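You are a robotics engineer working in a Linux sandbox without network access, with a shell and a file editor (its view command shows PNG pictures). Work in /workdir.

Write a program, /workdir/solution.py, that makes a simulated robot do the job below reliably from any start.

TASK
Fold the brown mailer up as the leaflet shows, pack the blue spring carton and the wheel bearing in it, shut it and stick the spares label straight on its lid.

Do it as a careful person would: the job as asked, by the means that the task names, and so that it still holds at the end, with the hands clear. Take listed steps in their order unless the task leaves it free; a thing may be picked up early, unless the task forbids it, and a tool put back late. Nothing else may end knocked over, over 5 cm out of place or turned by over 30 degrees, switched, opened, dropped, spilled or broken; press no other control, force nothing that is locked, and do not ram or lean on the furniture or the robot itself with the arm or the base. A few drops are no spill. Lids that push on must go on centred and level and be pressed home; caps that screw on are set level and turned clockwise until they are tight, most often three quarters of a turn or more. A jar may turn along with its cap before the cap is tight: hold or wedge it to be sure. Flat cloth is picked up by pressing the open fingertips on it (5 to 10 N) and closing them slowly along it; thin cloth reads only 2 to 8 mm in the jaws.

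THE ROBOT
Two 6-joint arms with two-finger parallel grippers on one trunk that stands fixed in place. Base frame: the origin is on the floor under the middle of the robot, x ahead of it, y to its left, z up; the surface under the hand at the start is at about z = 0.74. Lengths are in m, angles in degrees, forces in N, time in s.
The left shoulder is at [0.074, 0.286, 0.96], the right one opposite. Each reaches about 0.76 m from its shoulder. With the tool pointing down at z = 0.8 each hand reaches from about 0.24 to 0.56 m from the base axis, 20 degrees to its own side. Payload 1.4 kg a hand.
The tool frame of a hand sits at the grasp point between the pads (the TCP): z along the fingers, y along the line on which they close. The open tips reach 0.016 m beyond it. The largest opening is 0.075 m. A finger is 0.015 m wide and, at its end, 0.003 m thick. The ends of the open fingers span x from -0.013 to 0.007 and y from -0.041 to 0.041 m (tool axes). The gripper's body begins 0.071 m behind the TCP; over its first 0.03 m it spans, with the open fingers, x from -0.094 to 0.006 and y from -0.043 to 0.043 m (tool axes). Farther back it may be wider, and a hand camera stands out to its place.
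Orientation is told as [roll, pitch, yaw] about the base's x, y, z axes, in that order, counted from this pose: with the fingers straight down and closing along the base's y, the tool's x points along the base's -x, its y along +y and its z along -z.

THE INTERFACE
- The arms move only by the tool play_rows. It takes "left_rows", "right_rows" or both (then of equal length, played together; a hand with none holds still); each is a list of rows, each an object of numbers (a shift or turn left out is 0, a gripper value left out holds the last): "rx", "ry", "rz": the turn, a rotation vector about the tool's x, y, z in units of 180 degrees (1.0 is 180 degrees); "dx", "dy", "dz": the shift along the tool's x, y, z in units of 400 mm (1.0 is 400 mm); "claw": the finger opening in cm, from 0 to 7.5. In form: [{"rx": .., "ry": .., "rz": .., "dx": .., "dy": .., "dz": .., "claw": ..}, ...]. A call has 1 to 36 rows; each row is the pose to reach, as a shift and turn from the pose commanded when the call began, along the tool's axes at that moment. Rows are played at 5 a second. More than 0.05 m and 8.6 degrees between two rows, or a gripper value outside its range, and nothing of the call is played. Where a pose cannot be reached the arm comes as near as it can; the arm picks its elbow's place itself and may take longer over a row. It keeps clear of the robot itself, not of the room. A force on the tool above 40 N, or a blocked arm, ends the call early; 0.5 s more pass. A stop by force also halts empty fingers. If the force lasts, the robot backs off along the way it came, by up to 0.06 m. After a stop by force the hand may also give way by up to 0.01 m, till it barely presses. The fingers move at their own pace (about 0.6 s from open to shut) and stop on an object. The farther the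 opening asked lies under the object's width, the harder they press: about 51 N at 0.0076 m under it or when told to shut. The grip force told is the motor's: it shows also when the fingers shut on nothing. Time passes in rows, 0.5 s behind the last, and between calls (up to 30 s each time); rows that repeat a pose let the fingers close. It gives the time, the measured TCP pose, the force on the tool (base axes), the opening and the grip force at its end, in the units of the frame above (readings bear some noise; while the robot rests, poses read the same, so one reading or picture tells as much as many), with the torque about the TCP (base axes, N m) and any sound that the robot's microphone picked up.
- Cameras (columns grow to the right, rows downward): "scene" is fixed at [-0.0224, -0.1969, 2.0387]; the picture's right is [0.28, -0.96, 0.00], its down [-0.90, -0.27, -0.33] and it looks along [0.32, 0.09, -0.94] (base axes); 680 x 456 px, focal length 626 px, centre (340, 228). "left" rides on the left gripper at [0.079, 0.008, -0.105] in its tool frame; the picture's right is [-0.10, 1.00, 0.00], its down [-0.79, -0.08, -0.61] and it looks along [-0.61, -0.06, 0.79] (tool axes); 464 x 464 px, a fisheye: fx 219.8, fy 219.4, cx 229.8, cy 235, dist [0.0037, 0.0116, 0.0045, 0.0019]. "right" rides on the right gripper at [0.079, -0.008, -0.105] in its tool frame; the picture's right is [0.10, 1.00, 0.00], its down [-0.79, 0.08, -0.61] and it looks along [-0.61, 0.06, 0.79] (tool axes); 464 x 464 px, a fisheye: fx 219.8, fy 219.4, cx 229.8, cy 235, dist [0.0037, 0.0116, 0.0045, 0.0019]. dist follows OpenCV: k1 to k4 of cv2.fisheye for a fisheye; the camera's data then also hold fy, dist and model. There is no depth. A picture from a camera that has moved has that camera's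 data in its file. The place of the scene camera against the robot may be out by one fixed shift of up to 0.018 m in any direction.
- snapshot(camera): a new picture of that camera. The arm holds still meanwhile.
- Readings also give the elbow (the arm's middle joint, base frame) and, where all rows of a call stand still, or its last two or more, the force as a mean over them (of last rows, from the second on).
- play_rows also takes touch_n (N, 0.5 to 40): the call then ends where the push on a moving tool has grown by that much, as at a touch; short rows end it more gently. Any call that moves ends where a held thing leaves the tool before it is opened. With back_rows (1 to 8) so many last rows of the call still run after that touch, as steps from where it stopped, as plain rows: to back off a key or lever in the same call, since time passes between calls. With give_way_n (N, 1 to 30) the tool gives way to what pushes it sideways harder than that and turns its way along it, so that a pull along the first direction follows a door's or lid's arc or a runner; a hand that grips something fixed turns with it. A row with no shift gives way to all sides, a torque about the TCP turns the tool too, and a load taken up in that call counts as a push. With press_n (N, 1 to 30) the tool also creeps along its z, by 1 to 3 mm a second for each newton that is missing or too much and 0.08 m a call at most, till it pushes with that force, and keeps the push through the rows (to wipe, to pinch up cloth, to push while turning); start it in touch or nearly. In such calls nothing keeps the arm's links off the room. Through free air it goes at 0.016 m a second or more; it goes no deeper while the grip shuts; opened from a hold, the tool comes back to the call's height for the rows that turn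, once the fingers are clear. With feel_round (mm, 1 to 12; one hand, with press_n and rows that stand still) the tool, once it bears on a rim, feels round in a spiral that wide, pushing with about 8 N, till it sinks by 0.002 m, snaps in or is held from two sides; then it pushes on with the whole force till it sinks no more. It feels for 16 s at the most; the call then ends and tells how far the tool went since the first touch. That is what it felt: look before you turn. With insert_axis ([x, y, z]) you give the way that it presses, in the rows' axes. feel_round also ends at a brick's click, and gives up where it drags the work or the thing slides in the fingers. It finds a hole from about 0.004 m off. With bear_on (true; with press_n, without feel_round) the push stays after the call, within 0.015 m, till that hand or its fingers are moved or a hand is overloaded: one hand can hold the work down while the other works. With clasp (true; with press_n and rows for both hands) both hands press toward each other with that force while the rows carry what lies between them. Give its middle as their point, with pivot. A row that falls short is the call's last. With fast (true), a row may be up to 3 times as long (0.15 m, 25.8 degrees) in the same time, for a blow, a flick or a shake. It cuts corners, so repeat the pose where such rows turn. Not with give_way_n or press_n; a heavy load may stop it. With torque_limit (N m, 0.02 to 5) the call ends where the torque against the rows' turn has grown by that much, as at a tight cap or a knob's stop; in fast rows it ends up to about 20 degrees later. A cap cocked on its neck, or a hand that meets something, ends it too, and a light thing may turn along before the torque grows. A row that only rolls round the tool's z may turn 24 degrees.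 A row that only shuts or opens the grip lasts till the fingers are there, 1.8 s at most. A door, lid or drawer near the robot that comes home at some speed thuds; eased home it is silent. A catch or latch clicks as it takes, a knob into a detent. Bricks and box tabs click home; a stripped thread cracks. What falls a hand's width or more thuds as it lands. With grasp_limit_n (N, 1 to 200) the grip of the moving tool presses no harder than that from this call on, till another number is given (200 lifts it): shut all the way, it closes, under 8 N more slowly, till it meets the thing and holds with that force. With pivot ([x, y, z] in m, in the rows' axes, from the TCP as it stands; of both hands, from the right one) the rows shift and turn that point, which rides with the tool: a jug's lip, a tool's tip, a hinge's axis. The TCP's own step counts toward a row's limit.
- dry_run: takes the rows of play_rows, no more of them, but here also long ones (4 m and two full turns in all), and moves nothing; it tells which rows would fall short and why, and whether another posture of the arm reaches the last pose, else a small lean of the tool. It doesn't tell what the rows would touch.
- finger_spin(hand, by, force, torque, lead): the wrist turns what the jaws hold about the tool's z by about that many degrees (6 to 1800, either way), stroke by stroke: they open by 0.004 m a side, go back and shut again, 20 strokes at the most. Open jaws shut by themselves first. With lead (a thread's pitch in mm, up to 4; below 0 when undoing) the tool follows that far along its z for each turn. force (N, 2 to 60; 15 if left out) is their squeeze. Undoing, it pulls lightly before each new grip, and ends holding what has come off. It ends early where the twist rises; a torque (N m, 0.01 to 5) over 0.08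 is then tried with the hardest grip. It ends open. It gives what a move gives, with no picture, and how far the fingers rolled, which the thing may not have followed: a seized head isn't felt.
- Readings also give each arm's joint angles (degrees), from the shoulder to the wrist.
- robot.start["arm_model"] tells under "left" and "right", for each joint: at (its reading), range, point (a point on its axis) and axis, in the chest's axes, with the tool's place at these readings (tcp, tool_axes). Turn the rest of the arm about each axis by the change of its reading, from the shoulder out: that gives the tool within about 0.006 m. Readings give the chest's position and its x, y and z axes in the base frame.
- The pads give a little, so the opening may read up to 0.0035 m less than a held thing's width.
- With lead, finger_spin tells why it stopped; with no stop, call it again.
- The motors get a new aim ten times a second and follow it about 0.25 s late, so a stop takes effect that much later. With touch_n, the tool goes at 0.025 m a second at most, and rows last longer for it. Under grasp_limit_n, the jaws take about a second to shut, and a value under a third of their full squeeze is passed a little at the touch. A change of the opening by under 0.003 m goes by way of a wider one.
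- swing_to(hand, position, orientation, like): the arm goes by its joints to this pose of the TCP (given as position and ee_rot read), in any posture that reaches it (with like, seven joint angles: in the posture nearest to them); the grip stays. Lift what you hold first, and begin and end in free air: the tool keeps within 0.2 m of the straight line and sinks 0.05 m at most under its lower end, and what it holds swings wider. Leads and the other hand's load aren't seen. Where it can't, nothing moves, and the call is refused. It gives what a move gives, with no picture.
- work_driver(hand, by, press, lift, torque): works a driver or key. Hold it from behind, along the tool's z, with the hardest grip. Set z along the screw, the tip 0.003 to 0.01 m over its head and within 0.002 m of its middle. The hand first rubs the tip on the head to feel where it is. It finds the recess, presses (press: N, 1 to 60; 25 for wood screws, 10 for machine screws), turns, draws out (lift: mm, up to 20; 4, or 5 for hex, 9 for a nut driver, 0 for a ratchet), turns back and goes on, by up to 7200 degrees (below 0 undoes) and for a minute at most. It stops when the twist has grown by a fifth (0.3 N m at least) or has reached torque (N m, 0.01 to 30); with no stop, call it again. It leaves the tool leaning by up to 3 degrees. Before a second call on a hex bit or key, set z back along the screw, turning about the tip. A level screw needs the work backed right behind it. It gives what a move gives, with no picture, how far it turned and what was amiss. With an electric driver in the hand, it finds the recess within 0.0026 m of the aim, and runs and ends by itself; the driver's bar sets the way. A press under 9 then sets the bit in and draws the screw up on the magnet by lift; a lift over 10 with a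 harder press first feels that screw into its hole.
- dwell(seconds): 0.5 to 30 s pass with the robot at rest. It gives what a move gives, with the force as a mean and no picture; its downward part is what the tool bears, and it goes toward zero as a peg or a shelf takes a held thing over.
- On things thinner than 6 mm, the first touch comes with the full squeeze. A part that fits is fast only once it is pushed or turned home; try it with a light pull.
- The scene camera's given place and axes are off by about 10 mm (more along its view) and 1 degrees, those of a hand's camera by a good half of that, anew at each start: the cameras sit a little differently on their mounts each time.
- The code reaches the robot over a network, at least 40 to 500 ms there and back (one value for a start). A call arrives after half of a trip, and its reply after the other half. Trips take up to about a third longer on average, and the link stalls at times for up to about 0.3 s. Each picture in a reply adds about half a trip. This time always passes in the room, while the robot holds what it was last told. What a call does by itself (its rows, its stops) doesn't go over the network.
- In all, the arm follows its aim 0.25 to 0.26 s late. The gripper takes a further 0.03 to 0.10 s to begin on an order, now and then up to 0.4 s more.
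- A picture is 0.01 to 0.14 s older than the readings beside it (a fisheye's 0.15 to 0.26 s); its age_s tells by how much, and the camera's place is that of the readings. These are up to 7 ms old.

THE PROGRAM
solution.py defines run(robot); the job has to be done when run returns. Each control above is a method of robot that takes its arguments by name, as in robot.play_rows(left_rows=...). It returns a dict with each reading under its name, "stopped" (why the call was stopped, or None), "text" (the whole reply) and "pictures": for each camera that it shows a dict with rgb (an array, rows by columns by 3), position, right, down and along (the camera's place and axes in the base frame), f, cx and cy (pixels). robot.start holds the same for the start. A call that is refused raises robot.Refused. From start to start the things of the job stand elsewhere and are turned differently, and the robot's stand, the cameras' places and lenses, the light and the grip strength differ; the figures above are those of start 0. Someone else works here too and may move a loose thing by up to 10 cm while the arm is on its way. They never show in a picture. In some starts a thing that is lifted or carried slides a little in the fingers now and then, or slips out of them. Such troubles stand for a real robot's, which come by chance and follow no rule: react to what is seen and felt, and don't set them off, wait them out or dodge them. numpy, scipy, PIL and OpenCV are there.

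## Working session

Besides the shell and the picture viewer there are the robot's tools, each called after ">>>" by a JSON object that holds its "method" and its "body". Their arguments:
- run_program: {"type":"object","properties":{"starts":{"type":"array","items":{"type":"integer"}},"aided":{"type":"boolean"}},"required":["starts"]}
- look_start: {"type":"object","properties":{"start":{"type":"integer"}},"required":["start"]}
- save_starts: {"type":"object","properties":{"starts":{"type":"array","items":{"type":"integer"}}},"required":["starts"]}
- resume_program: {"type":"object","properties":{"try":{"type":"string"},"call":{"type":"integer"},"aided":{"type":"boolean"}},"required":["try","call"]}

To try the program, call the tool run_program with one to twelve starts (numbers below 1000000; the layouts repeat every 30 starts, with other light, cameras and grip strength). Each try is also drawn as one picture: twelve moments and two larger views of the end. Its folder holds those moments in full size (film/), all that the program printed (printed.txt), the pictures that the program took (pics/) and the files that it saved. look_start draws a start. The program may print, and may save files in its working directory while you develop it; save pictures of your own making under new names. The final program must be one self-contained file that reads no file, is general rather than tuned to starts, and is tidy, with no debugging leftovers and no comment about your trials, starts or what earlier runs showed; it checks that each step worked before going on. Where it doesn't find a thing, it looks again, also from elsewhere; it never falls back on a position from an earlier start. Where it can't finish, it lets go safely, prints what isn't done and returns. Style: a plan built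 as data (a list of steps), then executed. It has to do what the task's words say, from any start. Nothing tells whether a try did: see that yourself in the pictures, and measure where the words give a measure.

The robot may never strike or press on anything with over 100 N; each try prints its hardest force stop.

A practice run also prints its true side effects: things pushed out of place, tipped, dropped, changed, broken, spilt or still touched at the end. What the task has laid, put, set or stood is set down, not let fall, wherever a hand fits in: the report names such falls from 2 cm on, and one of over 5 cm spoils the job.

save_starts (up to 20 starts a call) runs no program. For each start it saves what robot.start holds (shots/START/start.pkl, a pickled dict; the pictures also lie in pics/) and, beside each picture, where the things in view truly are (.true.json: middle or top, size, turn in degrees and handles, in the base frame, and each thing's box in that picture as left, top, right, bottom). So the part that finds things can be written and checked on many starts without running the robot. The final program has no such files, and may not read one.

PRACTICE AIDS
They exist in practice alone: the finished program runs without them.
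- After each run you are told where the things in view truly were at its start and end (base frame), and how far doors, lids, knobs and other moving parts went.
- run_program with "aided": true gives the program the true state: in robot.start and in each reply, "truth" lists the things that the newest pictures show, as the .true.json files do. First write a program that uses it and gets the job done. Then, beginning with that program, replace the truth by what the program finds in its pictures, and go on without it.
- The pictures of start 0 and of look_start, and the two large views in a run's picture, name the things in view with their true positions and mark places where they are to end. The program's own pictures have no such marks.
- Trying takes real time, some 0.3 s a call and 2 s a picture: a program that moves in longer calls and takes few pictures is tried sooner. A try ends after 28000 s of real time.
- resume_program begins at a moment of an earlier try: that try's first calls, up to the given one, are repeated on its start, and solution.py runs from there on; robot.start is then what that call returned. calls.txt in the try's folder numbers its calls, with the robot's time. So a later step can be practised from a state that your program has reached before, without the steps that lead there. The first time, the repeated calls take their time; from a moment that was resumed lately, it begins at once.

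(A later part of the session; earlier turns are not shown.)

```bash
cd /workdir && cat src/rig.py src/clear.py; cat v/t66.py
```

```text
# ---------------------------------------------------------- moving the hands

class Spot:
    """Where a hand is to be, what it pushes with there, how far it is open, and how the mailer then is."""

    def __init__(self, pose, point=(0, 0, TIP), force=(0, 0, 0), claw=None, box=None, folds=None, touch=()):
        self.pose, self.point, self.force = pose, np.asarray(point, float), np.asarray(force, float)
        self.claw, self.box, self.folds, self.touch = claw, box, folds or {}, touch


PARKING_SWINGS = {"left": (40,), "right": (40, 60, 75, 90, 110)}
WORK_AREA = np.array(list(product(np.linspace(0.28, 0.58, 7), np.linspace(-0.2, 0.3, 11), (TABLE, TABLE + 0.06))))


def other(side):
    return SIDES[1 - SIDES.index(side)]


def parking(side, swing=40):
    """A hand's pose high up beside the work, the arm being swung out by this angle."""
    sign = -SIGN[side]
    return frame(turn(UP, sign * swing), (0.074, sign * 0.286, 0.96)) @ frame(attitude(0, -15), (0.333, 0, 0))


class Rig:
    """The two arms and the cameras, commanded in true places."""

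    def __init__(self, robot):
        self.robot, self.reply = robot, robot.start
        self.world = World(robot.start)
        self.aim = {s: self.joints(s) for s in SIDES}
        self.things, self.clicks, self.lid_rest = {}, 0, 0.0
        self.whites = {camera: np.full(3, 255.0) for camera in robot.start["pictures"]}
        self.holder = self.held_box = self.load = self.station = self.label = None
        self.finished, self.places = set(), {}
        self.parks = {side: self.parking_place(side, robot.start["pictures"]["scene"]) for side in SIDES}

    def parking_place(self, side, picture):
        """Where a hand can wait without its arm hiding the work from the scene camera."""
        def shade(pose):
            centres, radii = self.whole_arm(side, arm_balls(chain, chain.solve(pose), pose, 0.075), 0.01)
            misses = np.linalg.norm(np.cross(rays[:, None], centres - eye), axis=-1) / np.linalg.norm(rays, axis=1)[:, None]
            return max((misses < radii).any(1).mean(), 0.05)

        chain, eye = self.world.chains[side], np.array(picture["position"])
        rays = WORK_AREA - eye
        return min((parking(side, swing) for swing in PARKING_SWINGS[side]), key=shade)

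    def whole_arm(self, side, centres, spare):
        """An arm's balls together with those of its upper arm, and their radii."""
        upper = np.linspace(centres[-1], self.world.chains[side].points[1], 7)
        return np.vstack([centres, upper]), np.r_[RADII + spare, np.full(7, 0.055)]

    def joints(self, side):
        return self.world.chains[side].solve(tool_reading(self.reply, side))

    def tool(self, side):
        return self.world.true_tool(side, self.joints(side))

    def gap(self, side):
        return self.reply[side + "_finger_gap"]

    def squeeze(self, side):
        return self.reply[side + "_gripper_force"]

    def command(self, side, spot, q=None):
        """Joint aims that put the hand on the spot, leaning into the spot's force."""
        q = self.world.readings_for(side, spot.pose) if q is None else q
        wrench = np.r_[spot.force, np.cross(spot.pose[:3, :3] @ spot.point, spot.force)]
        return q + np.degrees(self.world.chains[side].jacobian(q)[1].T @ wrench / STIFFNESS)

    def balls(self, side, q=None, gap=None, aim=None):
        """An arm's balls where they truly are, and where the robot's own guard takes them to be."""
        chain, gap = self.world.chains[side], self.gap(side) if gap is None else gap
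        q, aim = (self.joints(side), self.aim[side]) if q is None else (q, q if aim is None else aim)
        return arm_balls(chain, q, self.world.true_tool(side, q), gap), arm_balls(chain, aim, chain.forward(aim), gap)

    def room(self, balls, mate, panels, touch=None):
        """The least distance from an arm to anything else, and to what.

        At work (touch names the panels that the fingers may meet) the table and the fingers need less of it.
        """
        centres = balls[0]
        card, table = BLANK.distances(panels, centres) - RADII, centres[:, 2] - RADII - TABLE
        if touch is not None:
            lying = panels[:, 2, 2] > 0.995
            card += 0.012 * (lying[:, None] | IS_FINGER)
            card[np.outer(lying | [name in touch for name in BLANK.names], IS_FINGER)] = 1.0
            table = table[~IS_FINGER] + 0.012
        gaps = dict(zip(BLANK.names, card.min(1)), table=table.min(), trunk=min((trunk_distance(c) - RADII)[:-4].min() for c in balls))
        gaps.update({b.name: (b.distance(centres) - RADII + 0.012 * IS_FINGER * (b.name in (touch or ()))).min()
                     for b in self.things.values()})
        if mate is not None:
            gaps["other arm"] = min((cdist(own, others) - radii[:, None] - radii).min()
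                                    for own, others, radii in zip(balls, mate, (RADII + 0.002, WIDE_RADII)))
        return min((gap, name) for name, gap in gaps.items())

    def reach(self, side, spot):
        """How well the joints allow a spot, a degree counting as 2 mm, and what limits it."""
        chain, q = self.world.chains[side], self.world.readings_for(side, spot.pose)
        aim = self.command(side, spot, q) if spot.force.any() else q
        slack = np.minimum(chain.slack(q), chain.slack(aim)) - (0, 0, 12, 0, 10, 0)
        stretch = min(chain.spare(q), chain.spare(aim)) - 0.007
        return min((slack.min() * 0.002, f"joint {slack.argmin() + 1}"), (stretch, "full stretch")), q, aim

    def margin(self, side, spots, mate=None, least=-1.0):
        """How well a hand can work at these spots (m of room), and what limits it; gives up below least."""
        worst, gap, chain, postures = (1.0, ""), 0.03, self.world.chains[side], []
        for spot in spots:
            limit, q, aim = self.reach(side, spot)
            worst = min(worst, limit)
            postures.append((q, aim))
            if worst[0] < least:
                return worst
        for spot, (q, aim) in zip(spots, postures):
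            gap = gap if spot.claw is None else spot.claw
            panels = self.world.supposing(spot.box, spot.folds)
            worst = min(worst, self.room(self.balls(side, q, gap, aim), mate, panels, spot.touch),
                        ((0.115 - apart(chain.forward(q), chain.forward(aim))[0]) / 2, "softness"))
            if worst[0] < least:
                break
        return worst

    def rows(self, side, aims, step, swing, by_joints=False):
        """Rows through joint aims (each with its opening), at most step (m) and swing (degrees) apart."""
        chain, q = self.world.chains[side], self.world.chains[side].within(self.aim[side], 1)
        out = [(chain.forward(q), None)] if chain.slack(self.aim[side]).min() < 0.5 else []
        for goal, claw in aims:
            goal = chain.within(goal, 1)
            pose, end = chain.forward(q), chain.forward(goal)
            count = max(1, int(np.ceil(max(np.divide(apart(pose, end), (step, swing))))))
            while True:
                shares = np.arange(1, count + 1) / count
                poses = [chain.forward(q + s * (goal - q)) if by_joints else blend(pose, end, s) for s in shares]
                if all(d < min(0.049, 1.2 * step) and a < 8.4 for d, a in map(apart, [pose] + poses, poses)):
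                    break
                count += 1
            out += [(p, claw) for p in poses]
            q = goal
        return out

    def play(self, paths, rest=1, **options):
        """Play rows for one hand or both; tells whether all of them were reached."""
        count = max(map(len, paths.values())) + rest
        paths = {s: rows + rows[-1:] * (count - len(rows)) for s, rows in paths.items()}
        for first in range(0, count, 36):
            call = {}
            for side, rows in paths.items():
                call[side + "_rows"] = []
                for pose, claw in rows[first:first + 36]:
                    change = inverse(self.world.chains[side].forward(self.aim[side])) @ pose
                    values = (*change[:3, 3] / 0.4, *rotvec(change[:3, :3]) / np.pi)
                    row = dict(zip(("dx", "dy", "dz", "rx", "ry", "rz"), map(float, values)))
                    call[side + "_rows"].append(row if claw is None else {**row, "claw": float(claw) * 100})
            aims = {s: self.world.chains[s].solve(rows[first:first + 36][-1][0]) for s, rows in paths.items()}
            if not self.heed(self.robot.play_rows(**call, **options), aims):
                return False
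        return True

    def heed(self, reply, aims):
        """Take in a reply. A stop makes both hands forget their aims, so the one that stood still gets its own back."""
        still = {s: q for s, q in self.aim.items() if s not in aims}
        short = [s for s in SIDES if reply["stopped"] or any(k.startswith(s + " hand out of reach") for k in reply)]
        self.reply, self.clicks = reply, self.clicks + reply.get("heard", "").count("click")
        self.aim.update({**aims, **{s: self.joints(s) for s in short}})
        if reply["stopped"] and len(still) == 1 and self.holder and self.holder.side in still:
            self.play({s: self.rows(s, [(q, None)], 0.02, 5) for s, q in still.items()}, 0)
        return not short

    def dwell(self, seconds):
        self.heed(self.robot.dwell(seconds=seconds), {})

    def path(self, side, spots, step=0.03, swing=7.0):
        return self.rows(side, [(self.command(side, s), s.claw) for s in spots], step, swing)

    def move(self, side, spots, step=0.03, swing=7.0, rest=1, **options):
        return self.play({side: self.path(side, spots, step, swing)}, rest, **options)

    def trace(self, side, spots, lead=(0, 0, 0)):
        """Go through spots one by one, aiming ahead by a lead that grows with how far the hand falls short."""
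        for spot in spots:
            ahead = copy(spot)
            ahead.pose = frame(None, lead) @ spot.pose
            self.move(side, [ahead], 0.006, 3, 2)
            lead = np.clip(lead + 0.6 * (carry(spot.pose, spot.point) - carry(self.tool(side), spot.point)), -0.01, 0.01)
        return lead

    def route(self, side, goal, gap, clear):
        """Joint postures that lead a hand through free air to the goal, or None."""
        chain, start = self.world.chains[side], self.joints(side)
        mate, panels = self.balls(other(side)), self.world.panels()

        def room(q):
            return self.room(self.balls(side, q, gap), mate, panels)[0]

        ends = [(chain.forward(q), room(q)) for q in (start, goal)]

        def free(a, b):
            for share in np.linspace(0, 1, int(np.abs(b - a).max() / 3) + 2)[1:]:
                q = a + share * (b - a)
                need = min(clear, *(r - 0.002 + 0.25 * apart(pose, chain.forward(q))[0] for pose, r in ends))
                if room(q) < need:
                    return False
            return True

        def lifted(q, lift, draw, aside=0.0):
            pose = chain.forward(q)
            q = chain.solve(frame(None, (0, -SIGN[side] * aside, lift) - draw * pose[:3, 2]) @ pose)
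            return chain.within(q, 4)

        if free(start, goal):
            return [goal]
        ways = [*product((0.0, 0.04, 0.09, 0.16, 0.24), (0.0, 0.05, 0.11)), (0.0, 0.0, 0.1), (0.04, 0.0, 0.1)]
        outs = [q for q in (lifted(start, *w) for w in ways) if free(start, q)]
        ins = [q for q in (lifted(goal, *w) for w in ways) if free(q, goal)]
        home = chain.solve(parking(side))
        for via in ([], [lifted((start + home) / 2, 0.1, 0)], [home]):
            for legs in sorted(([a, *via, b] for a in outs for b in ins),
                               key=lambda legs: np.abs(np.diff([start, *legs, goal], axis=0)).sum())[:60]:
                if all(map(free, legs, legs[1:])):
                    return legs + [goal]
        return None

    def travel(self, side, spot, rest=2, **options):
        """Take a hand to a spot through free air."""
        gap = max(self.gap(side), spot.claw or 0)
        for clear in (0.03, 0.014, 0.005):
            legs = self.route(side, self.command(side, spot), gap, clear)
            if legs:
                return self.play({side: self.rows(side, [(q, spot.claw) for q in legs], 0.04, 8.0, True)}, rest, **options)
        return False

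    def shoot(self, camera):
        shot = Shot(self.robot.snapshot(camera=camera)["pictures"][camera], camera, self.world)
        self.world.arrive(shot)
        return self.prepare(shot)

    def prepare(self, shot):
        """Give a picture its true place and its white, and rule out the arms in it."""
        shot.pose = self.world.camera(shot)
        for side in SIDES:
            shot.hide(*self.whole_arm(side, self.balls(side)[0], 0.001 if side == shot.camera else 0.01))
        if self.whites[shot.camera].max() > 240:
            self.whites[shot.camera] = min(self.whites[shot.camera], shot.table_colour(), key=np.sum)
        shot.balance(self.whites[shot.camera])
        return shot


# ------------------------------------------------------------ room for the arms

def hand_balls():
    """Balls that fill a shut hand (x, y, z, radius), and the finger that each rides on (or 0)."""
    balls = []
    for finger in (-1, 1):
        for z in (14, 6, -4, -16, -30, -44, -57):
            radius = 1.5 + 0.125 * (16 - z)
            for x in np.linspace(6 - radius, radius - 2 - 0.77 * (16 - z), 2 if z > -10 else 3):
                balls.append((x, finger * radius, z, radius, finger))
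        balls.append((-84, finger * 10, -64, 10, finger))
    balls += [(x, y, -80, 12, 0) for x in (-82, -56, -31, -6) for y in (-45, -15, 15, 45)]
    balls += [(-44, 0, -115, 31, 0), (-44, 0, -142, 31, 0), (-44, 0, -168, 38, 0)]
    balls += [(15, 0, -130, 8, 0), (40, 0, -123, 8, 0), (62, 0, -117, 8, 0), (86, 0, -112, 22, 0)]
    balls = np.array(balls, float)
    return balls[:, :3] / 1000, balls[:, 3] / 1000, balls[:, 4]


HAND_CENTRES, HAND_RADII, HAND_FINGER = hand_balls()
ARM_RADII = np.array([0.036, 0.036, 0.042, 0.036, 0.036, 0.042, 0.048, 0.055])
RADII = np.r_[HAND_RADII, ARM_RADII]
WIDE_RADII = np.r_[HAND_RADII + 0.011, ARM_RADII + (0.011, 0.011, 0.014, 0.018, 0.02, 0.02, 0.016, 0.011)]
IS_FINGER = np.r_[HAND_FINGER != 0, np.zeros(len(ARM_RADII), bool)]


def arm_balls(chain, q, tool, gap):
    """Centres of the balls that fill a hand and its forearm."""
    links = chain.links(q)
    elbow, knuckle = carry(links[2], chain.points[2]), carry(links[3], chain.points[3])
    wrist = carry(tool, chain.wrist)
    outward = np.cross(links[3][:3, :3] @ chain.axes[3] * chain.senses[3], wrist - knuckle) / chain.lengths[2]
    arm = [wrist - 0.05 * outward, (wrist + knuckle) / 2 - 0.04 * outward, *np.linspace(knuckle, elbow, 6)]
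    hand = carry(tool, HAND_CENTRES + np.outer(HAND_FINGER, (0, gap / 2, 0)))
    return np.vstack([hand, arm])


SHAPES = {**{name: (size, frame()) for name, size in ITEMS.items()},
          "feeder": (FEEDER, frame(None, FEEDER_MIDDLE)),
          "leaflet": ((0.02, 0.44, 0.3), frame(turn((0, 1, 0), LEAFLET_LEAN)) @ frame(None, (0, 0, 0.15))),
          "wall": ((3.0, 0.4, 3.0), frame(None, (0, 0.245, 0))),
          "beam": ((0.316, 1.6, 0.085), frame())}


class Block:
    """A box-shaped thing in the room."""

    def __init__(self, name, pose):
        size, offset = SHAPES[name]
        self.name, self.pose, self.body, self.size = name, pose, pose @ offset, np.array(size)

    def distance(self, points):
        out = np.abs((points - self.body[:3, 3]) @ self.body[:3, :3]) - self.size / 2
        return np.linalg.norm(np.maximum(out, 0), axis=-1) + np.minimum(out.max(-1), 0)


BEAM = Block("beam", frame(None, (0.0, 0.0, 0.8225)))


def trunk_distance(points):
    """The distance from the beam, the shoulders that stand on it, and what is between them."""
    x, y, z = points[:, 0], np.abs(points[:, 1]), points[:, 2]
    shoulders = np.linalg.norm([x - 0.06, y - 0.3, np.maximum(z - 1.0, 0)], axis=0) - 0.06
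    return np.min([BEAM.distance(points), shoulders, np.maximum(x - 0.09, y - 0.3)], 0)
import sys; sys.path.insert(0,'/workdir')
from rs import *
x=at('069_start9',431); F=x.things['feeder'].pose; box=x.world.box()
for d,side in ((0,0),(0.02,0),(0.04,0),(0.03,-0.025),(0,-0.04),(0.03,0.025)):
  for t in (0,-20,20):
    mid=frame(None,FEEDER_MIDDLE)
    G=F@frame(None,(side,d,0))@mid@frame(turn(UP,t))@inverse(mid)
    x.things['feeder']=Block('feeder',G)
    w,r=x.label_way(box,-0.008)
    print(d,side,t,G[:2,3].round(3),round(heading(G)),w and (w.stance[0],*w.stance[2:5],*w[1:]),round(r[0]*1000),r[1])
```

```bash
cd /workdir && cat src/core.py | sed -n 1,236p
```

```text
from collections import namedtuple
from contextlib import contextmanager, suppress
from copy import copy
from functools import cache
from itertools import chain, cycle, product

import cv2
import numpy as np
from scipy.ndimage import gaussian_filter, grey_closing, map_coordinates
from scipy.spatial import ConvexHull
from scipy.spatial.distance import cdist
from scipy.spatial.transform import Rotation

SIDES = ("left", "right")
SIGN = {"left": -1, "right": 1}
DOWN = np.diag([-1.0, 1.0, -1.0])
UP = np.array([0.0, 0.0, 1.0])
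TABLE = 0.74
TIP = 0.016


# ---------------------------------------------------------------- geometry

def unit(v):
    v = np.asarray(v, float)
    return v / np.linalg.norm(v)


def turn(axis, degrees):
    """Rotation matrix about a unit axis."""
    x, y, z = axis
    k = np.array([[0, -z, y], [z, 0, -x], [-y, x, 0]])
    a = np.radians(degrees)
    return np.eye(3) + np.sin(a) * k + (1 - np.cos(a)) * k @ k


def attitude(yaw=0.0, pitch=0.0, roll=0.0):
    """Tool axes for angles counted from the fingers-down pose."""
    return turn((0, 0, 1), yaw) @ turn((0, 1, 0), pitch) @ turn((1, 0, 0), roll) @ DOWN


def frame(rotation=None, position=(0, 0, 0)):
    t = np.eye(4)
    if rotation is not None:
        t[:3, :3] = rotation
    t[:3, 3] = position
    return t


def inverse(t):
    return frame(t[:3, :3].T, -t[:3, :3].T @ t[:3, 3])


def carry(t, points):
    return np.asarray(points, float) @ t[:3, :3].T + t[:3, 3]


def about(axis, point, degrees):
    r = turn(axis, degrees)
    return frame(r, np.asarray(point) - r @ point)


def placed(x, y, yaw):
    return frame(turn(UP, yaw), (x, y, TABLE))


def heading(t):
    return np.degrees(np.arctan2(t[1, 0], t[0, 0]))


def cos_sin(degrees):
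    return np.cos(np.radians(degrees)), np.sin(np.radians(degrees))


def steps(first, last, most):
    return np.linspace(first, last, int(np.ceil(abs(last - first) / most)) + 1)


def rotvec(rotation):
    return Rotation.from_matrix(rotation).as_rotvec()


def nudge(v):
    """Frame of a shift v[:3] and a rotation vector v[3:]."""
    return frame(Rotation.from_rotvec(v[3:6]).as_matrix(), v[:3])


def blend(a, b, share):
    w = rotvec(a[:3, :3].T @ b[:3, :3])
    return frame(a[:3, :3] @ Rotation.from_rotvec(w * share).as_matrix(),
                 a[:3, 3] + share * (b[:3, 3] - a[:3, 3]))


def apart(a, b):
    """Distance (m) and angle (degrees) between two frames."""
    return (np.linalg.norm(a[:3, 3] - b[:3, 3]),
            np.degrees(np.linalg.norm(rotvec(a[:3, :3].T @ b[:3, :3]))))


def wrap(degrees):
    return (degrees + 180.0) % 360.0 - 180.0


# -------------------------------------------------------------- kinematics

def tool_reading(reply, side):
    roll, pitch, yaw = reply[side + "_ee_rot"]
    return frame(attitude(yaw, pitch, roll), reply[side + "_position"])


class Chain:
    """One arm's six joints, from the model that the robot gives at the start."""

    def __init__(self, start, side):
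        model = start["arm_model"][side]
        keep = [i for i, a in enumerate(model["axis"]) if np.linalg.norm(a) > 0.5]
        self.keep = keep
        self.at = np.array(model["at"])[keep]
        self.limits = np.array(model["range"])[keep]
        self.axes = [unit(model["axis"][i]) for i in keep]
        chest = np.array(start["chest position"])
        self.points = [np.array(model["point"][i]) + chest for i in keep]
        u, _, v = np.linalg.svd(np.array(model["tool_axes"]).T)
        self.tool = frame(u @ v, np.array(model["tcp"]) + chest)
        wrist = self.points[5] + self.axes[5] * ((self.points[4] - self.points[5]) @ self.axes[5])
        self.wrist = carry(inverse(self.tool), wrist)
        out = unit((wrist - self.points[0]) * (1, 1, 0))
        plane = np.array([((p - self.points[0]) @ out, p[2]) for p in (*self.points[1:4], wrist)])
        self.shoulder, self.lengths = plane[0], np.linalg.norm(np.diff(plane, axis=0), axis=1)
        self.zero = self.angles(self.tool)
        self.senses = np.sign(wrap(self.angles(self.forward(self.at + 2.0)) - self.zero))

    def links(self, q):
        t, out = np.eye(4), []
        for axis, point, angle in zip(self.axes, self.points, q - self.at):
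            t = t @ about(axis, point, angle)
            out.append(t)
        return out

    def forward(self, q):
        return self.links(q)[-1] @ self.tool

    def jacobian(self, q):
        links = self.links(q)
        tool = links[-1] @ self.tool
        axes = np.array([t[:3, :3] @ a for t, a in zip(links, self.axes)])
        points = np.array([carry(t, p) for t, p in zip(links, self.points)])
        return tool, np.hstack([np.cross(axes, tool[:3, 3] - points), axes]).T

    def weight_torque(self, q):
        """The torque of the arm's own weight about each joint (N m)."""
        links = self.links(q)
        points = np.array([carry(t, p) for t, p in zip(links, self.points)])
        axes = np.array([t[:3, :3] @ a for t, a in zip(links, self.axes)])
        centres = np.array([points[0], *(points[1:4] + points[2:5]) / 2, points[5],
                            carry(links[-1] @ self.tool, (-0.04, 0, -0.085))])
        masses = np.array([0.0, 1.47, 0.98, 0.47, 0.4, 0.55])
        moments = np.cumsum((centres * masses[:, None])[::-1], 0)[::-1]
        levers = moments - points * np.cumsum(masses[::-1])[::-1, None]
        return -9.81 * (levers[:, 1] * axes[:, 0] - levers[:, 0] * axes[:, 1])

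    def angles(self, tool):
        """The six angles that make up a posture, each from a zero of its own (degrees)."""
        wrist = carry(tool, self.wrist)
        bearing = np.arctan2(*(wrist - self.points[0])[1::-1])
        out = np.array([np.cos(bearing), np.sin(bearing), 0.0])
        across, fingers = np.cross(UP, out), tool[:3, 2]
        dip = np.arctan2(-fingers[2], fingers @ out)
        upper, fore, last = self.lengths
        reach = (wrist - self.points[0]) @ out - self.shoulder[0] - last * np.cos(dip)
        rise = wrist[2] - self.shoulder[1] + last * np.sin(dip)
        bend = np.arccos(np.clip((reach ** 2 + rise ** 2 - upper ** 2 - fore ** 2) / (2 * upper * fore), -1, 1))
        lift = -np.arctan2(rise, reach) - np.arctan2(fore * np.sin(bend), upper + fore * np.cos(bend))
        swivel = np.sin(dip) * out + np.cos(dip) * UP
        roll = np.arctan2(swivel @ tool[:3, 1], -swivel @ tool[:3, 0])
        return np.degrees([bearing, lift, bend, dip - lift - bend, np.arcsin(fingers @ across), roll])

    def solve(self, goal):
        """Joint angles for a pose of the tool, whether or not the joints go that far."""
        return self.at + self.senses * wrap(self.angles(goal) - self.zero)

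    def slack(self, q):
        """By how many degrees each joint keeps off its nearer end."""
        return np.minimum(q - self.limits[:, 0], self.limits[:, 1] - q)

    def within(self, q, slack):
        return np.clip(q, self.limits[:, 0] + slack, self.limits[:, 1] - slack)

    def spare(self, q):
        """How much farther the arm would reach if its elbow were straight (m)."""
        bend = self.zero[2] + self.senses[2] * (q[2] - self.at[2])
        return self.lengths[:2].sum() * (1 - np.cos(np.radians(bend) / 2))


# ----------------------------------------------------------------- cameras

class View:
    """A picture with its lens and its place."""

    def __init__(self, data):
        self.rgb = np.asarray(data["rgb"])
        u, _, v = np.linalg.svd(np.array([data["right"], data["down"], data["along"]], float).T)
        self.pose = frame(u @ v, data["position"])
        self.f = np.array([data["f"], data.get("fy", data["f"])], float)
        self.centre = np.array([data["cx"], data["cy"]], float)
        self.dist = np.array(data["dist"], float) if "dist" in data else None

    def bend(self, angle):
        k, a = self.dist, angle * angle
        return angle * (1 + a * (k[0] + a * (k[1] + a * (k[2] + a * k[3]))))

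    def pixels(self, local):
        """Pixels of points given in the camera's own frame."""
        if self.dist is None:
            return local[..., :2] / np.maximum(local[..., 2:], 1e-6) * self.f + self.centre
        r = np.linalg.norm(local[..., :2], axis=-1, keepdims=True) + 1e-12
        return local[..., :2] / r * self.bend(np.arctan2(r, local[..., 2:])) * self.f + self.centre

    def project(self, points):
        return self.pixels(carry(inverse(self.pose), points))

    def rays(self, pixels):
        """Unit rays, in the camera's own frame."""
        xy = (np.asarray(pixels, float) - self.centre) / self.f
        r = np.linalg.norm(xy, axis=-1, keepdims=True) + 1e-12
        if self.dist is None:
            angle = np.arctan(r)
        else:
            angle = np.minimum(r, 1.6)
            for _ in range(8):
                angle -= 0.8 * (self.bend(angle) - np.minimum(r, 1.6))
        return np.concatenate([xy / r * np.sin(angle), np.cos(angle)], -1)

    def onto(self, pixels, height):
        rays = self.rays(pixels) @ self.pose[:3, :3].T
        return self.pose[:3, 3] + rays * ((height - self.pose[2, 3]) / rays[..., 2:])
```

```bash
cd /workdir && cat src/find.py; sed -n 1,75p src/push.py; cat rs.py; cat sm.sh; cat v/t30.py
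```

```text
# ------------------------------------------------------- finding things in a picture

ITEMS = {"carton": (0.085, 0.045, 0.019), "bearing": (0.047, 0.047, 0.017)}
LABEL = (0.06, 0.09, 0.0)
FEEDER, FEEDER_MIDDLE = (0.12, 0.118, 0.075), (0.0, 0.038, -0.0375)
LEAFLET_LEAN = 36.0

Looks = namedtuple("Looks", "colour parts height swing cell")
Match = namedtuple("Match", "pose score agreement")


def corners(size, middle=(0, 0, 0)):
    return np.array(list(product((-0.5, 0.5), repeat=3))) * size + middle


def disc(radius, height):
    return np.array([(*np.multiply(radius, cos_sin(a)), height) for a in range(0, 360, 15)])


def printed(*points):
    """Points on the leaflet, given in mm to the left and up the sheet from the middle of its foot."""
    cos, sin = cos_sin(LEAFLET_LEAN)
    return np.array([(up * sin, left, up * cos) for left, up in points]) / 1000


# Each part is a convex patch with the colour (1), without it (-1) or unknown (0); around them the colour is absent.
LOOKS = {
    "carton": Looks("blue", [(corners(ITEMS["carton"]), 1)], 0.0095, 90, 0.0045),
    "bearing": Looks("red", [(disc(0.019, 0.0085), 1), (disc(0.012, 0.0085), -1)], 0.0085, 0, 0.002),
    "feeder": Looks("dark", [(corners((0.12, 0.11, 0.075), FEEDER_MIDDLE), 1), (corners(LABEL), -1)], 0.075, 180, 0.005),
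    "label": Looks("pale", [(corners(LABEL), 1)], 0.0622, 30, 0.002),
    "label's far half": Looks("pale", [(corners(LABEL), 0), (corners((0.06, 0.045, 0), (0, 0.0225, 0)), 1)], 0.0622, 25, 0.002),
    "leaflet": Looks("card", [(printed((157, 40), (157, 55), (125, 78), (49, 52), (49, 37), (82, 7)), 1),
                              (printed((-44, 7), (-44, 74), (-158, 74), (-158, 7)), 1),
                              (printed((-95, 16), (-95, 66), (-130, 66), (-130, 16)), -1)], 0.0, 15, 0.005),
}


def mailer_looks(world):
    panels = inverse(world.box()) @ world.panels()
    return Looks("card", [(carry(p, np.c_[o, 0 * o[:, 0]]), 1) for p, o in zip(panels, BLANK.outlines)], 0.0, 180, 0.009)


def match(shot, looks, pose, reach, spins, cell):
    """The best place of a thing within reach (m) of a pose, among these turns, in a picture laid flat at its height."""
    eye, middle = shot.pose[:3, 3], pose[:3, 3]

    def flattened(points):
        return (eye - middle + (points - eye) * (middle[2] - eye[2]) / np.minimum(points[:, 2:] - eye[2], -0.04))[:, :2] / cell

    poses = [pose @ frame(turn(UP, spin)) for spin in spins]
    patches = [[flattened(carry(p, points)) for points, _ in looks.parts] for p in poses]
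    border = int(np.ceil(2 * looks.cell / cell))
    half = min(int(max(np.abs(patch).max() for group in patches for patch in group)) + border + 1, 220)
    far = np.ceil(np.broadcast_to(reach, 2) / cell).astype(int)
    x, y = np.meshgrid(*(np.arange(-half - n, half + n + 1) * cell for n in far))
    local = carry(inverse(shot.pose), middle + np.stack([x, y, 0 * x], -1))
    pixels = shot.pixels(local)
    seen = sample(shot.evidence(looks.colour), pixels) * (shot.inside(pixels, 1) & (local[..., 2] > 0))
    best = Match(pose, -1.0, 0.0)
    for turned, group in zip(poses, patches):
        kernel, covered = np.zeros((2, 2 * half + 1, 2 * half + 1), "f4")
        for patch, (_, weight) in zip(group, looks.parts):
            hull = cv2.convexHull(np.round((patch + half) * 16).astype(np.int32))
            cv2.fillConvexPoly(kernel, hull, weight, shift=4)
            cv2.fillConvexPoly(covered, hull, 1, shift=4)
        kernel -= cv2.dilate(covered, cv2.getStructuringElement(cv2.MORPH_ELLIPSE, (2 * border + 1,) * 2)) - covered
        sides = [np.maximum(sign * kernel, 0) for sign in (1, -1)]
        kernel = (sides[0] / (sides[0].sum() + 1) - sides[1] / (sides[1].sum() + 1)) / 2
        scores = cv2.matchTemplate(seen, kernel, cv2.TM_CCORR)
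        if scores.max() > best.score:
            rows, columns = np.nonzero(scores > scores.max() - 0.001)
            row, column = np.unravel_index(scores.argmax(), scores.shape)
            near = np.hypot(rows - row, columns - column) < 4
            shift = (np.array([columns[near].mean(), rows[near].mean()]) - far) * cell
            known = np.abs(seen[row:row + len(kernel), column:column + len(kernel)] * kernel).sum()
            best = Match(frame(None, (*shift, 0)) @ turned, scores.max(), scores.max() / (known + 1e-6))
    return best


def locate(shot, looks, pose, reach, swing=None, rounds=3):
    """Search for a thing, from coarse to fine."""
    size = max(np.linalg.norm(points[:, :2], axis=1).max() for points, _ in looks.parts)
    swing, cell = looks.swing if swing is None else min(swing, looks.swing), looks.cell
    for _ in range(rounds):
        step = np.degrees(1.5 * cell / size)
        found = match(shot, looks, pose, reach, steps(-swing, swing, step), cell)
        pose, reach, swing, cell = found.pose, 3 * cell, min(swing, 1.2 * step), cell / 2.5
    return found


# ------------------------------------------------ pushing the flat blank into place

BALANCE, FRICTION_RADIUS = np.array([0.0, 0.049, 0.0]), 0.14
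STROKE = np.arange(0.0, 0.201, 0.02)
SLIDE_PRESS = 2.3


def planar(points):
    return points[..., 0] + 1j * points[..., 1]


def spatial(points, height=TABLE):
    return np.stack([points.real, points.imag, np.full(np.shape(points), height)], -1)


def push_points():
    """Points on the blank's free edges with room for a fingertip, each with its inward direction."""
    for panel, outline in enumerate(BLANK.outlines):
        ends = planar(outline)
        for a, b in zip(ends, np.roll(ends, -1)):
            way, count = (b - a) / abs(b - a), int(abs(b - a) / 0.03 + 0.2)
            for point, inward in product(a + (b - a) * (np.arange(count) + 0.5) / max(count, 1), (1j * way, -1j * way)):
                before = point - inward * np.add.outer((0.003, 0.012, 0.024), (-0.009j, 0.009j))
                if (BLANK.panel_at(spatial(before)) < 0).all():
                    yield panel, point - planar(BALANCE), inward


class Stroke:
    """A fingertip's path along with the blank's motion, all from the blank's point of balance and in its axes."""

    def __init__(self, panel, point, inward, slant):
        force = inward * np.exp(1j * np.radians(slant))
        spin = (point.conjugate() * force).imag / FRICTION_RADIUS ** 2 + 1e-4
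        pole = 1j * force / spin
        self.turns = spin / abs(force + 1j * spin * point) * STROKE
        self.shifts = pole * (1 - np.exp(1j * self.turns))
        self.tips = pole + (point - pole) * np.exp(1j * self.turns)
        self.ways, self.panel, self.inward = np.gradient(self.tips), panel, inward

    def after(self, box, count):
        middle = frame(None, BALANCE)
        return box @ middle @ frame(turn(UP, np.degrees(self.turns[count])), spatial(self.shifts[count], 0)) @ inverse(middle)

    def spots(self, box, axes, count):
        """Down behind the edge, along the table and up again."""
        tips = np.r_[self.tips[0] - 0.015 * self.inward, self.tips[:count + 1]] - 0.004 * self.inward
        tips = carry(box, BALANCE + spatial(tips, 0))
        ways = np.diff(tips, axis=0) / np.linalg.norm(np.diff(tips, axis=0), axis=1, keepdims=True)
        back = tips[-1] - 0.006 * ways[-1]
        return [sliding(axes, tips[0] + 0.018 * UP), sliding(axes, tips[0]), sliding(axes, tips[0], 0 * UP),
                *(sliding(axes, tip, way) for tip, way in zip(tips[1:], ways)),
                sliding(axes, back), sliding(axes, back + 0.04 * UP)]


def sliding(axes, tip, way=None):
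    """The shut fingertips at a place; if given a way, sliding lightly along the table."""
    point = np.array([0.003, 0, TIP])
    return Spot(frame(axes, tip - axes @ point), point, 0 * UP if way is None else SLIDE_PRESS * (way - UP), 0, touch=())


def trails(chain, spot, ways):
    """Whether friction lifts the fingertip rather than digs it in, for each of these ways."""
    jac = chain.jacobian(chain.solve(spot.pose))[1]
    jac = jac[:3] + np.cross(jac[3:].T, spot.pose[:3, :3] @ spot.point).T
    give = jac / STIFFNESS @ jac.T
    return give[2, 2] - ways @ give[2] > 0.0025


def push_attitudes(chain, tip, yaws=(0,)):
    bearing = np.degrees(np.angle(planar(tip - chain.points[0])))
    return [attitude(bearing + yaw, pitch, roll) for yaw in yaws for roll in (0, 18, -18) for pitch in (-12, -35, 8)]


"""Restore the rig at a call of a run: x=at(run,n)"""
from env import *
exec(compile(open('/workdir/src/lab.py').read().split('def run(')[0],'lab','exec'))
def at(run,n):
    x=Lab.__new__(Lab); os.chdir('/workdir/v')
    Lab.log=lambda *a:None
    class Rb: start=None; Refused=Exception
    x.__init__(Rb(),(run,n)); os.chdir('/workdir'); return x
def near(x,side,k=4):
    c,r=x.balls(side)[0],RADII; d=BLANK.distances(x.world.panels(),c)-r; b=inverse(x.world.box())
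    for i in np.argsort(d.min(1))[:k]:
        j=d[i].argmin(); loc=HAND_CENTRES[j]*1000 if j<len(HAND_CENTRES) else 'arm%d'%j
        print('  ',BLANK.names[i],'%.0f'%(d[i,j]*1000),'ball',loc,'at',(carry(b,c[j])*1000).round())
# summary of runs: sh sm.sh 044
for d in runs/$1_start*; do echo "== ${d#runs/} $(grep '##' $d/notes.txt | tail -1 | cut -d' ' -f1,3-9) | $(tail -1 $d/notes.txt | cut -c1-70)"; grep -h 'Trouble\|CRASH\|FAIL\|label seen\|!! .*\(force\|block\|row\)' $d/notes.txt | sed 's/## t[0-9]* Trouble while trying to/T:/' | cut -c1-130; grep '##' $d/notes.txt | cut -d' ' -f4- | uniq -c | awk '$1>1' | sed 's/^ */  x/'; done
import sys; sys.path.insert(0,'/workdir'); sys.path.insert(0,'/workdir/v')
from t19 import *
def done(x):
    x.expect({'front wall':87,'back wall':87,'tuck flap':32},1)
    for k in SIDES: x.expect(dict(zip(side_panels(k),(90,81,98,90,90))),1)
if __name__=='__main__':
  for s in map(int,sys.argv[1:]):
    x=setup(s); t0=time.time(); o=[]
    x.expect({'front wall':87,'back wall':82,'tuck flap':33},1); x.world.put_box(.4,.14,-20)
    for side in ('right','left'):
        g=x.choose([placed(*p) for p in SIDE_PLACES[side]], lambda b,l:x.side_margin(side,b,l),.0105,-.02); pass
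        if side=='right':
            try: st=x.front_hold(g); pass
            except Fail: o+=['NOFRONT']
        x.expect(dict(zip(side_panels(side),(90,81,98,90,90))),1)
    done(x)
    g=x.choose([placed(*p) for p in PACKING_PLACES],x.closing_margin,.009,-.03); o+=[brief(g),x.chosen[1],show(x.chosen)]
    if g is not None: w,m=x.label_way(g,-.03); o+=[w.stance[0][0],w.stance[2:4],w[1:],show(m)]
    print(s,'%.0fs'%(time.time()-t0),brief(x.things['feeder'].pose),*o,flush=True)
```

```bash
cd /workdir && sed -n 1,162p src/lab.py | head -120; grep -n '##' runs/069_start224/notes.txt | head -40
```

```text
import os, pickle, re, sys
START = int(re.search(r'start(\d+)', os.getcwd()).group(1)) if re.search(r'start(\d+)', os.getcwd()) else 0
V = START // 30
L, R = SIDES
TOE = (0.005, 0, TIP)
def cs(a): return np.cos(np.radians(a)), np.sin(np.radians(a))
def brief(o):
    if hasattr(o, 'shape'): return '(%.2f %.2f %.0f)' % (*o[:2, 3], heading(o)) if o.shape == (4, 4) else o
    return '(' + ' '.join(str(brief(k)) for k in o) + ')' if isinstance(o, tuple) else o
class Spy:
    def __init__(s, robot, lab): s.r, s.lab, s.start, s.Refused = robot, lab, robot.start, robot.Refused
    def __getattr__(s, name):
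        def call(**kw):
            s.lab.save(); r = getattr(s.r, name)(**kw); s.lab.n += 1
            if name != 'dry_run': s.lab.log(name, r)
            if 'truth' in r: s.lab.truth = {t['name']: t for t in r['truth']}
            return r
        return call
class Lab(Job):
    def __init__(s, robot, resume=None):
        s.n = s.clicks = 0; s.truth = {}; s.held = set(); s.feed = False; s.strict = 0
        if resume:
            run, n = resume; d = '/workdir/runs/%s/' % run; f = open(d + 'states.pkl', 'rb'); s.first = pickle.load(open(d + 'log.pkl', 'rb'))
            while True:
                d = pickle.load(f)
                if d['n'] == n: break
            s.world = World(s.first); s.world.__dict__.update({k: d[k] for k in ('x', 'cov', 'last_seen')})
            s.holder = d.get('holder') and Stance(*d['holder']); s.held_box = d.get('held_box'); s.aim, s.n, s.reply = d['aim'], d['n'], d['reply']; s.things = {k: Block(k, v[0]) for k, v in d['things'].items()}; s.parks = {k: s.parking_place(k, s.first['pictures']['scene']) for k in SIDES}; s.__dict__.update({'finished': set(), 'places': {}, 'station': None, **d.get('more', {})}); s.load = d.get('load') and Load(*d['load']); s.label = d.get('label') and Stance(*d['label']); s.whites = {k: s.__dict__.get('whites', {}).get(k, np.full(3, 255.0)) for k in (*SIDES, 'scene')}
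            s.truth = {t['name']: t for t in s.reply.get('truth', [])}; s.world.locked = {n for k in SIDES if k in s.finished for n in side_panels(k) + ['front wall']}
        else:
            super().__init__(robot); s.first = robot.start
            s.truth = {t['name']: t for t in robot.start.get('truth', [])}
        s.robot = Spy(robot, s); s.log('start', s.first)
    def save(s):
        w = s.world
        with open('states.pkl', 'ab') as f: pickle.dump(dict(more={k: v for k, v in s.__dict__.items() if k in ('whites', 'station', 'finished', 'places', 'clicks', 'stage')}, load=s.load and tuple(s.load), label=s.label and tuple(s.label), holder=s.holder and tuple(s.holder), held_box=s.held_box, x=w.x, cov=w.cov, last_seen=w.last_seen, aim=s.aim, n=s.n, reply={k: v for k, v in s.reply.items() if k != 'pictures'}, things={k: (b.pose, b.size) for k, b in s.things.items()}), f)
        s.saved = 1
    def log(s, what, r):
        d = dict(r); d.update(what=what, n=s.n)
        with open('log.pkl', 'ab') as f: pickle.dump(d, f)
    def note(s, *a):
        with open('notes.txt', 'a') as f: print(' '.join(' '.join(map(str, (s.n, *a))).split()).replace('[ ', '['), file=f)
    def ang(s, name):
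        t = s.truth.get('brown mailer ' + name)
        return t['now'] if t else s.world.fold(name)
    def true_box(s):
        m = s.truth.get('brown mailer')
        if not m: return None
        A, B = [0j], [complex(*m['centre'][:2])]
        for n, p in (('front wall', (0, -56.5)), ('back wall', (0, 56.5)), ('left outer wall', (-93.3, 0)), ('right outer wall', (93.3, 0))):
            t = s.truth.get('brown mailer ' + n)
            if t: A.append(complex(*p) / 1000); B.append(complex(*t['pivot'][:2]))
        A, B = np.array(A), np.array(B); z = ((B - B.mean()) * np.conj(A - A.mean())).sum() + 0.008 * np.exp(1j * np.radians(m['yaw'])); z /= abs(z); o = B.mean() - z * A.mean()
        return o.real, o.imag, np.degrees(np.angle(z))
    def take_truth(s, force=False):
        w = s.world; b = s.true_box()
        for n in BLANK.names[1:]:
            if 'brown mailer ' + n in s.truth: w.put_fold(n, s.ang(n), 0.3)
        if b and (force or np.hypot(*(w.x[PART['box']][:2] - b[:2])) > 0.002 or abs(wrap(w.x[PART['box']][5] - b[2])) > 1): w.put_box(*b, 0.001, 0.4)
        for k, n in (('carton', 'blue spring carton'), ('bearing', 'wheel bearing')):
            if n in s.truth and k not in s.held: t = s.truth[n]; s.things[k] = Block(k, frame(turn(UP, t['yaw']), t['centre']))
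    def heed(s, r, aims):
        for k in r:
            if 'reach' in k or 'stopped ' in k: s.note('!!', k[:10], r[k][:60])
        if r['stopped']: s.why = r['stopped']
        return super().heed(r, aims)
    def play(s, paths, rest=1, tag=None, **kw):
        s.why = s.why if sys._getframe(1).f_code.co_name == 'heed' else ''; ok = super().play(paths, rest, **kw)
        f = sys._getframe(1)
        while f.f_code.co_name in ('move', 'slow', 'both', 'insist'): f = f.f_back
        if f.f_code.co_name != 'travel': tag = tag or f.f_code.co_name[:7]
        if s.feed: s.take_truth()
        if tag or not ok: s.state(tag, list(paths))
        if not ok and s.strict > 1 and 'held thing' not in s.why: raise Fail('short')
        return ok
    def move(s, side, spots, *a, **kw):
        m = s.margin(side, spots, s.balls(other(side)))
        if m[0] < 0.001: s.note('TIGHT', side[0], '%.0f' % (m[0] * 1000), m[1], sys._getframe(1).f_code.co_name)
        if m[0] < -0.004 and ('joint' in m[1] or 'stretch' in m[1]) and s.strict: raise Fail('reach')
        return super().move(side, spots, *a, **kw)
    def choose(s, options, *a, **kw):
        o = super().choose(options, *a, **kw); f = sys._getframe(1); names = []
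        while f: names.append(f.f_code.co_name); f = f.f_back
        if 'choose' not in names and 'goals' not in names and (o is not None or names[0] != 'next_push'): s.note('chose', names[0], '' if names[0] in ('next_push', 'drag_way') else brief(o), '%.0f %s' % (s.chosen[0] * 1000, s.chosen[1]))
        return o
    def see(s, name, shot, *a):
        ok = super().see(name, shot, *a); t = s.truth.get({'carton': 'blue spring carton', 'bearing': 'wheel bearing', 'feeder': 'spares label'}.get(name))
        if ok and t: P = s.things[name].pose; s.note('see', name, shot.camera[0], ((P[:2, 3] - t['centre'][:2]) * 1000).round(), '' if name == 'bearing' else '%.0f' % ((heading(P) - t['yaw'] + 90) % 180 - 90))
        else: s.note('see', name, shot.camera[0], brief(s.things[name].pose) if ok else 'NO')
        return ok
    def bring(s, pose):
        g = s.load.grip; super().bring(pose); s.note('regrip', (1000 * (inverse(g) @ s.load.grip)[:3, 3]).round())
    def dwell(s, t): super().dwell(t); s.state('dwell')
    def state(s, tag, sides=()):
        r, o, b = s.reply, [], inverse(s.world.box())
        for side in sides:
            o.append(side[0].upper() + str((carry(b @ s.tool(side), TOE) * 1000).round(0).astype(int)) + 'g%.0f/%.0f' % (r[side + '_finger_gap'] * 1000, r[side + '_gripper_force'])
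                     + 'F' + str((b[:3, :3] @ r.get(side + '_mean force', r[side + '_contact_force'])).round(0).astype(int)))
        seen = s.__dict__.setdefault('told', {})
        for n in BLANK.names[1:]:
            a = s.ang(n)
            if abs(a - seen.get(n, 0)) > 1.4: o.append('%s=%.0f' % (''.join(w[0] for w in n.split()), a)); seen[n] = a
        t = s.true_box()
        if t and (np.abs(np.subtract(t, seen.get('box', (0, 0, 0))) * (1000, 1000, 1.5)) > 2).any(): o.append('box %.0f %.0f %.0f' % (t[0] * 1000, t[1] * 1000, t[2])); seen['box'] = t
        if s.truth.get('brown mailer', {}).get('tilt', 0) > 1: o.append('tilt%d' % s.truth['brown mailer']['tilt'])
        for k in r:
            if 'sound' in k or 'heard' in k: o.append(str(r[k])[:60])
        s.note(tag, *o)
    def shoot(s, side):
        sh = super().shoot(side)
        if s.feed: s.take_truth()
        s.before = s.world.x.copy(); return sh
    def look(s, side, *a, **k):
        sh = super().look(side, *a, **k); w = s.world; o = []
        if side in SIDES:
            d = [(inverse(w.box(v)) @ w.true_tool(side, sh.joints, v, True))[:3, 3] for v in (s.before, w.x)]; o.append(((d[1] - d[0]) * 1000).round(0).astype(int))
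        if not s.feed and s.truth:
            t = s.true_box(); v = w.x[PART['box']]
1:0 ## t0 find the things
13:16 ## t29 get the carton out of the way
29:28 ## t68 get the bearing out of the way
45:40 ## t89 push the blank within reach
82:68 ## t165 pick the tuck flap up
106:93 ## t206 draw the blank to where there is room
117:100 ## t222 pick the front wall up
165:138 ## t297 Trouble while trying to pick the front wall up: the right hand can't get to its place
184:145 ## t303 Trouble while trying to pick the front wall up: the right hand can't get to its place
203:152 ## t309 Trouble while trying to pick the front wall up: the right hand can't get to its place
222:159 ## t315 Trouble while trying to pick the front wall up: the right hand can't get to its place
241:166 ## t321 Not done: pick the front wall up; stand the front wall up; stand the back wall up; get the carton out of the way; get the bearing out of the way; bring the right side within reach; fold the right front ear in; fold the right back ear in; crease the right side; roll the right wall over the ears; click the right wall's tabs home; bring the left side within reach; fold the left front ear in; fold the left back ear in; crease the left side; roll the left wall over the ears; click the left wall's tabs home; bring the mailer to where it can be shut; pack the carton; pack the bearing; see that both lie in the mailer; bring the mailer to where it can be shut; fold the lid's left wing in; bend the tuck flap; fold the lid's right wing in; shut the lid; take the label; lay the label on the lid; press the label down; see that the label sits straight
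```

```bash
cd /workdir && sed -n 117,166p runs/069_start224/notes.txt | cut -c1-170; sed -n 120,162p src/lab.py
```

```text
100 ## t222 pick the front wall up
100 chose pick_up_way (right front wall 1 -15 60 0.0) 13 joint 3
103 look r 109 0.98 5 [5 1 -2] dbox -13 5 1.0
104 prise R[-54 -90 1]g74/0F[-1 3 21]
105 prise R[-54 -95 0]g57/14F[1 1 22]
106 prise R[-56 -89 8]g56/11F[-1 -5 22] fw=12
107 prise R[-56 -86 14]g56/10F[0 -6 19] fw=21
107 TIGHT r -3 joint 4 prise
108 prise R[-48 -68 47]g74/0F[-1 0 -1] fw=4
109 look r 108 0.97 3 [-1 3 -2] dbox -13 4 0.6
111 look r 104 0.98 1 [-1 -1 1] dbox -12 4 0.7
112 prise R[-58 -90 1]g74/0F[0 4 22]
113 prise R[-59 -96 0]g56/12F[-1 1 23] box 405 51 -28
114 prise R[-59 -89 8]g56/10F[-2 -5 22] fw=16
115 prise R[-60 -85 13]g55/15F[-1 -4 20] fw=28
115 TIGHT r -13 joint 4 prise
116 prise R[-47 -43 42]g74/0F[-1 -2 0] fw=6
117 look r 108 0.98 1 [0 2 -1] dbox -13 5 0.8
119 look r 142 0.99 3 [0 0 2] dbox -12 6 1.2
120 scoop R[-58 -115 16]g30/0F[-2 -1 -3]
121 look r 130 0.99 3 [0 0 0] dbox -12 6 1.2
122 scoop R[-60 -90 20]g30/0F[-1 0 -1] fw=8 box 412 63 -29
123 scoop R[-60 -95 29]g0/44F[0 1 -2] box 417 71 -30
124 scoop R[-59 -112 50]g36/0F[-1 -1 0]
125 look r 146 0.98 8 [4 -23 0] dbox -13 6 1.3
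127 look r 105 0.97 0 [0 -1 0] dbox -14 6 1.3
128 prise R[-56 -90 0]g74/0F[0 3 21]
129 prise R[-56 -95 -1]g57/11F[-1 1 22] box 416 69 -29
130 prise R[-57 -88 6]g57/15F[-2 -6 22] fw=21
130 TIGHT r -26 joint 4 prise
131 !! stopped in the force on the tool passed its limit at 40 N (the readings
131 prise R[-60 -93 18]g54/0F[-1 -4 1] fw=11 box 418 67 -31
131 TIGHT r -32 joint 4 prise
132 !! right hand row 1 (row 1: joint 4 at its end (1 is at the shoulder); sho
132 prise R[-59 -91 19]g74/0F[-1 -7 1]
133 look r 85 0.97 3 [0 -1 -1] dbox -13 8 1.2
134 !! right hand row 1 (row 1: joint 4 at its end (1 is at the shoulder); sho
134 None R[-59 -87 17]g56/0F[0 -6 0]
134 TIGHT r -47 joint 4 go
135 !! right hand row 1 (row 1: joint 4 at its end (1 is at the shoulder); sho
135 go R[-59 -87 17]g44/0F[-1 -6 1]
136 !! right hand row 1 (row 1: joint 4 at its end (1 is at the shoulder); sho
136 None R[-59 -87 17]g32/0F[-1 -6 1]
136 TIGHT r -26 joint 4 go
137 !! right hand row 1 (row 1: joint 4 at its end (1 is at the shoulder); sho
137 go R[-59 -87 17]g30/0F[0 -6 1]
138 !! right hand row 1 (row 1: joint 4 at its end (1 is at the shoulder); sho
138 None R[-59 -87 16]g30/0F[-1 -6 1]
138 ## t297 Trouble while trying to pick the front wall up: the right hand can't get to its place
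138 TIGHT r -47 joint 4 insist
            t = s.true_box(); v = w.x[PART['box']]
            if t: o.append('dbox %.0f %.0f %.1f' % ((v[0] - t[0]) * 1000, (v[1] - t[1]) * 1000, wrap(v[5] - t[2])))
            o += ['%s%+.0f' % (''.join(k[0] for k in n.split()), w.fold(n) - s.ang(n)) for n in BLANK.names[1:] if abs(w.fold(n) - s.ang(n)) > 3.5]
        s.note('look', side[0], sh.fit.count, '%.2f %.0f' % (sh.fit.share, sh.fit.surprise), '' if sh.found else 'LOST', *o)
        return sh
    def slow(s, side, spots, step=0.005, swing=2.5, **kw): return s.move(side, spots, step, swing, **kw)
    def both(s, a, b, step=0.03, swing=7, **kw): return s.play({L: s.path(L, a, step, swing), R: s.path(R, b, step, swing)}, **kw)
    def up(s, side, dz, claw=None, back=0):
        T = s.tool(side); return Spot(frame(None, (dz * UP - back * T[:3, 2]) / 1000) @ T, claw=None if claw is None else claw / 1000)
def force_of(x, side, point=TOE):
    ch = x.world.chains[side]; q = x.joints(side); T, J = ch.jacobian(q); tau = np.radians(x.aim[side] - q) * STIFFNESS
    A = J[:3].T + np.cross(J[3:].T, T[:3, :3] @ point); W = 1 / np.array([.4, .6, .5, .08, .06, .06])
    return (x.world.box()[:3, :3].T @ np.linalg.lstsq(A * W[:, None], tau * W, rcond=None)[0]).round(1)
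_complete = complete
def complete(x, stage):
    x.stage = PLAN.index(stage) if stage in PLAN else -1
    if x.stage >= globals().get('STOP', 99): raise SystemExit
    return _complete(x, stage)
def job(x): execute(x, PLAN[x.__dict__.get('stage', 0):])
def run(robot):
    global print
    import traceback, builtins
    x = Lab(robot, RESUME(START) if 'RESUME' in globals() else None)
    print = lambda *a, **k: builtins.print(*a, **k) if k else x.note('##', 't%.0f' % x.reply['t'], *a)
    try: job(x)
    except SystemExit: pass
    except Fail as e: x.note('FAIL', e)
    except Exception: x.note('CRASH', traceback.format_exc()[-900:])
    x.look('scene'); x.state('end'); x.note('label', x.label_truth()); x.save()
_locate = locate
def locate(shot, looks, pose, *a, **k):
    f = _locate(shot, looks, pose, *a, **k); x = sys._getframe(1).f_locals.get('self')
    if x and looks.colour == 'pale':
        o = inverse(x.label_goal()) @ f.pose; x.note('label seen', (o[:2, 3] * 1000).round(), '%.1f agree %.2f score %.2f' % (heading(o), f.agreement, f.score), x.label_truth())
    return f
def label_truth(x):
    t, b = x.truth.get('spares label'), x.true_box()
    return t and b and 'true %s %.1f' % (((carry(inverse(placed(*b)), t['centre']) - LABEL_PLACE) * 1000).round(), wrap(t['yaw'] - b[2]))
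Lab.label_truth = label_truth
def lt(x,tag):
    x.shoot(R if tag in('in','shut','pull','laid') else 'scene' if tag=='end' else L); t=x.truth.get('spares label')
    if t: x.note('  L',tag,(carry(inverse(x.world.box()),t['centre'])*1000).round(),'yaw',round(wrap(t['yaw']-heading(x.world.box())),1),{k:v for k,v in t.items() if k not in('name','box','size','centre','yaw')})
Lab.lt=lt
```

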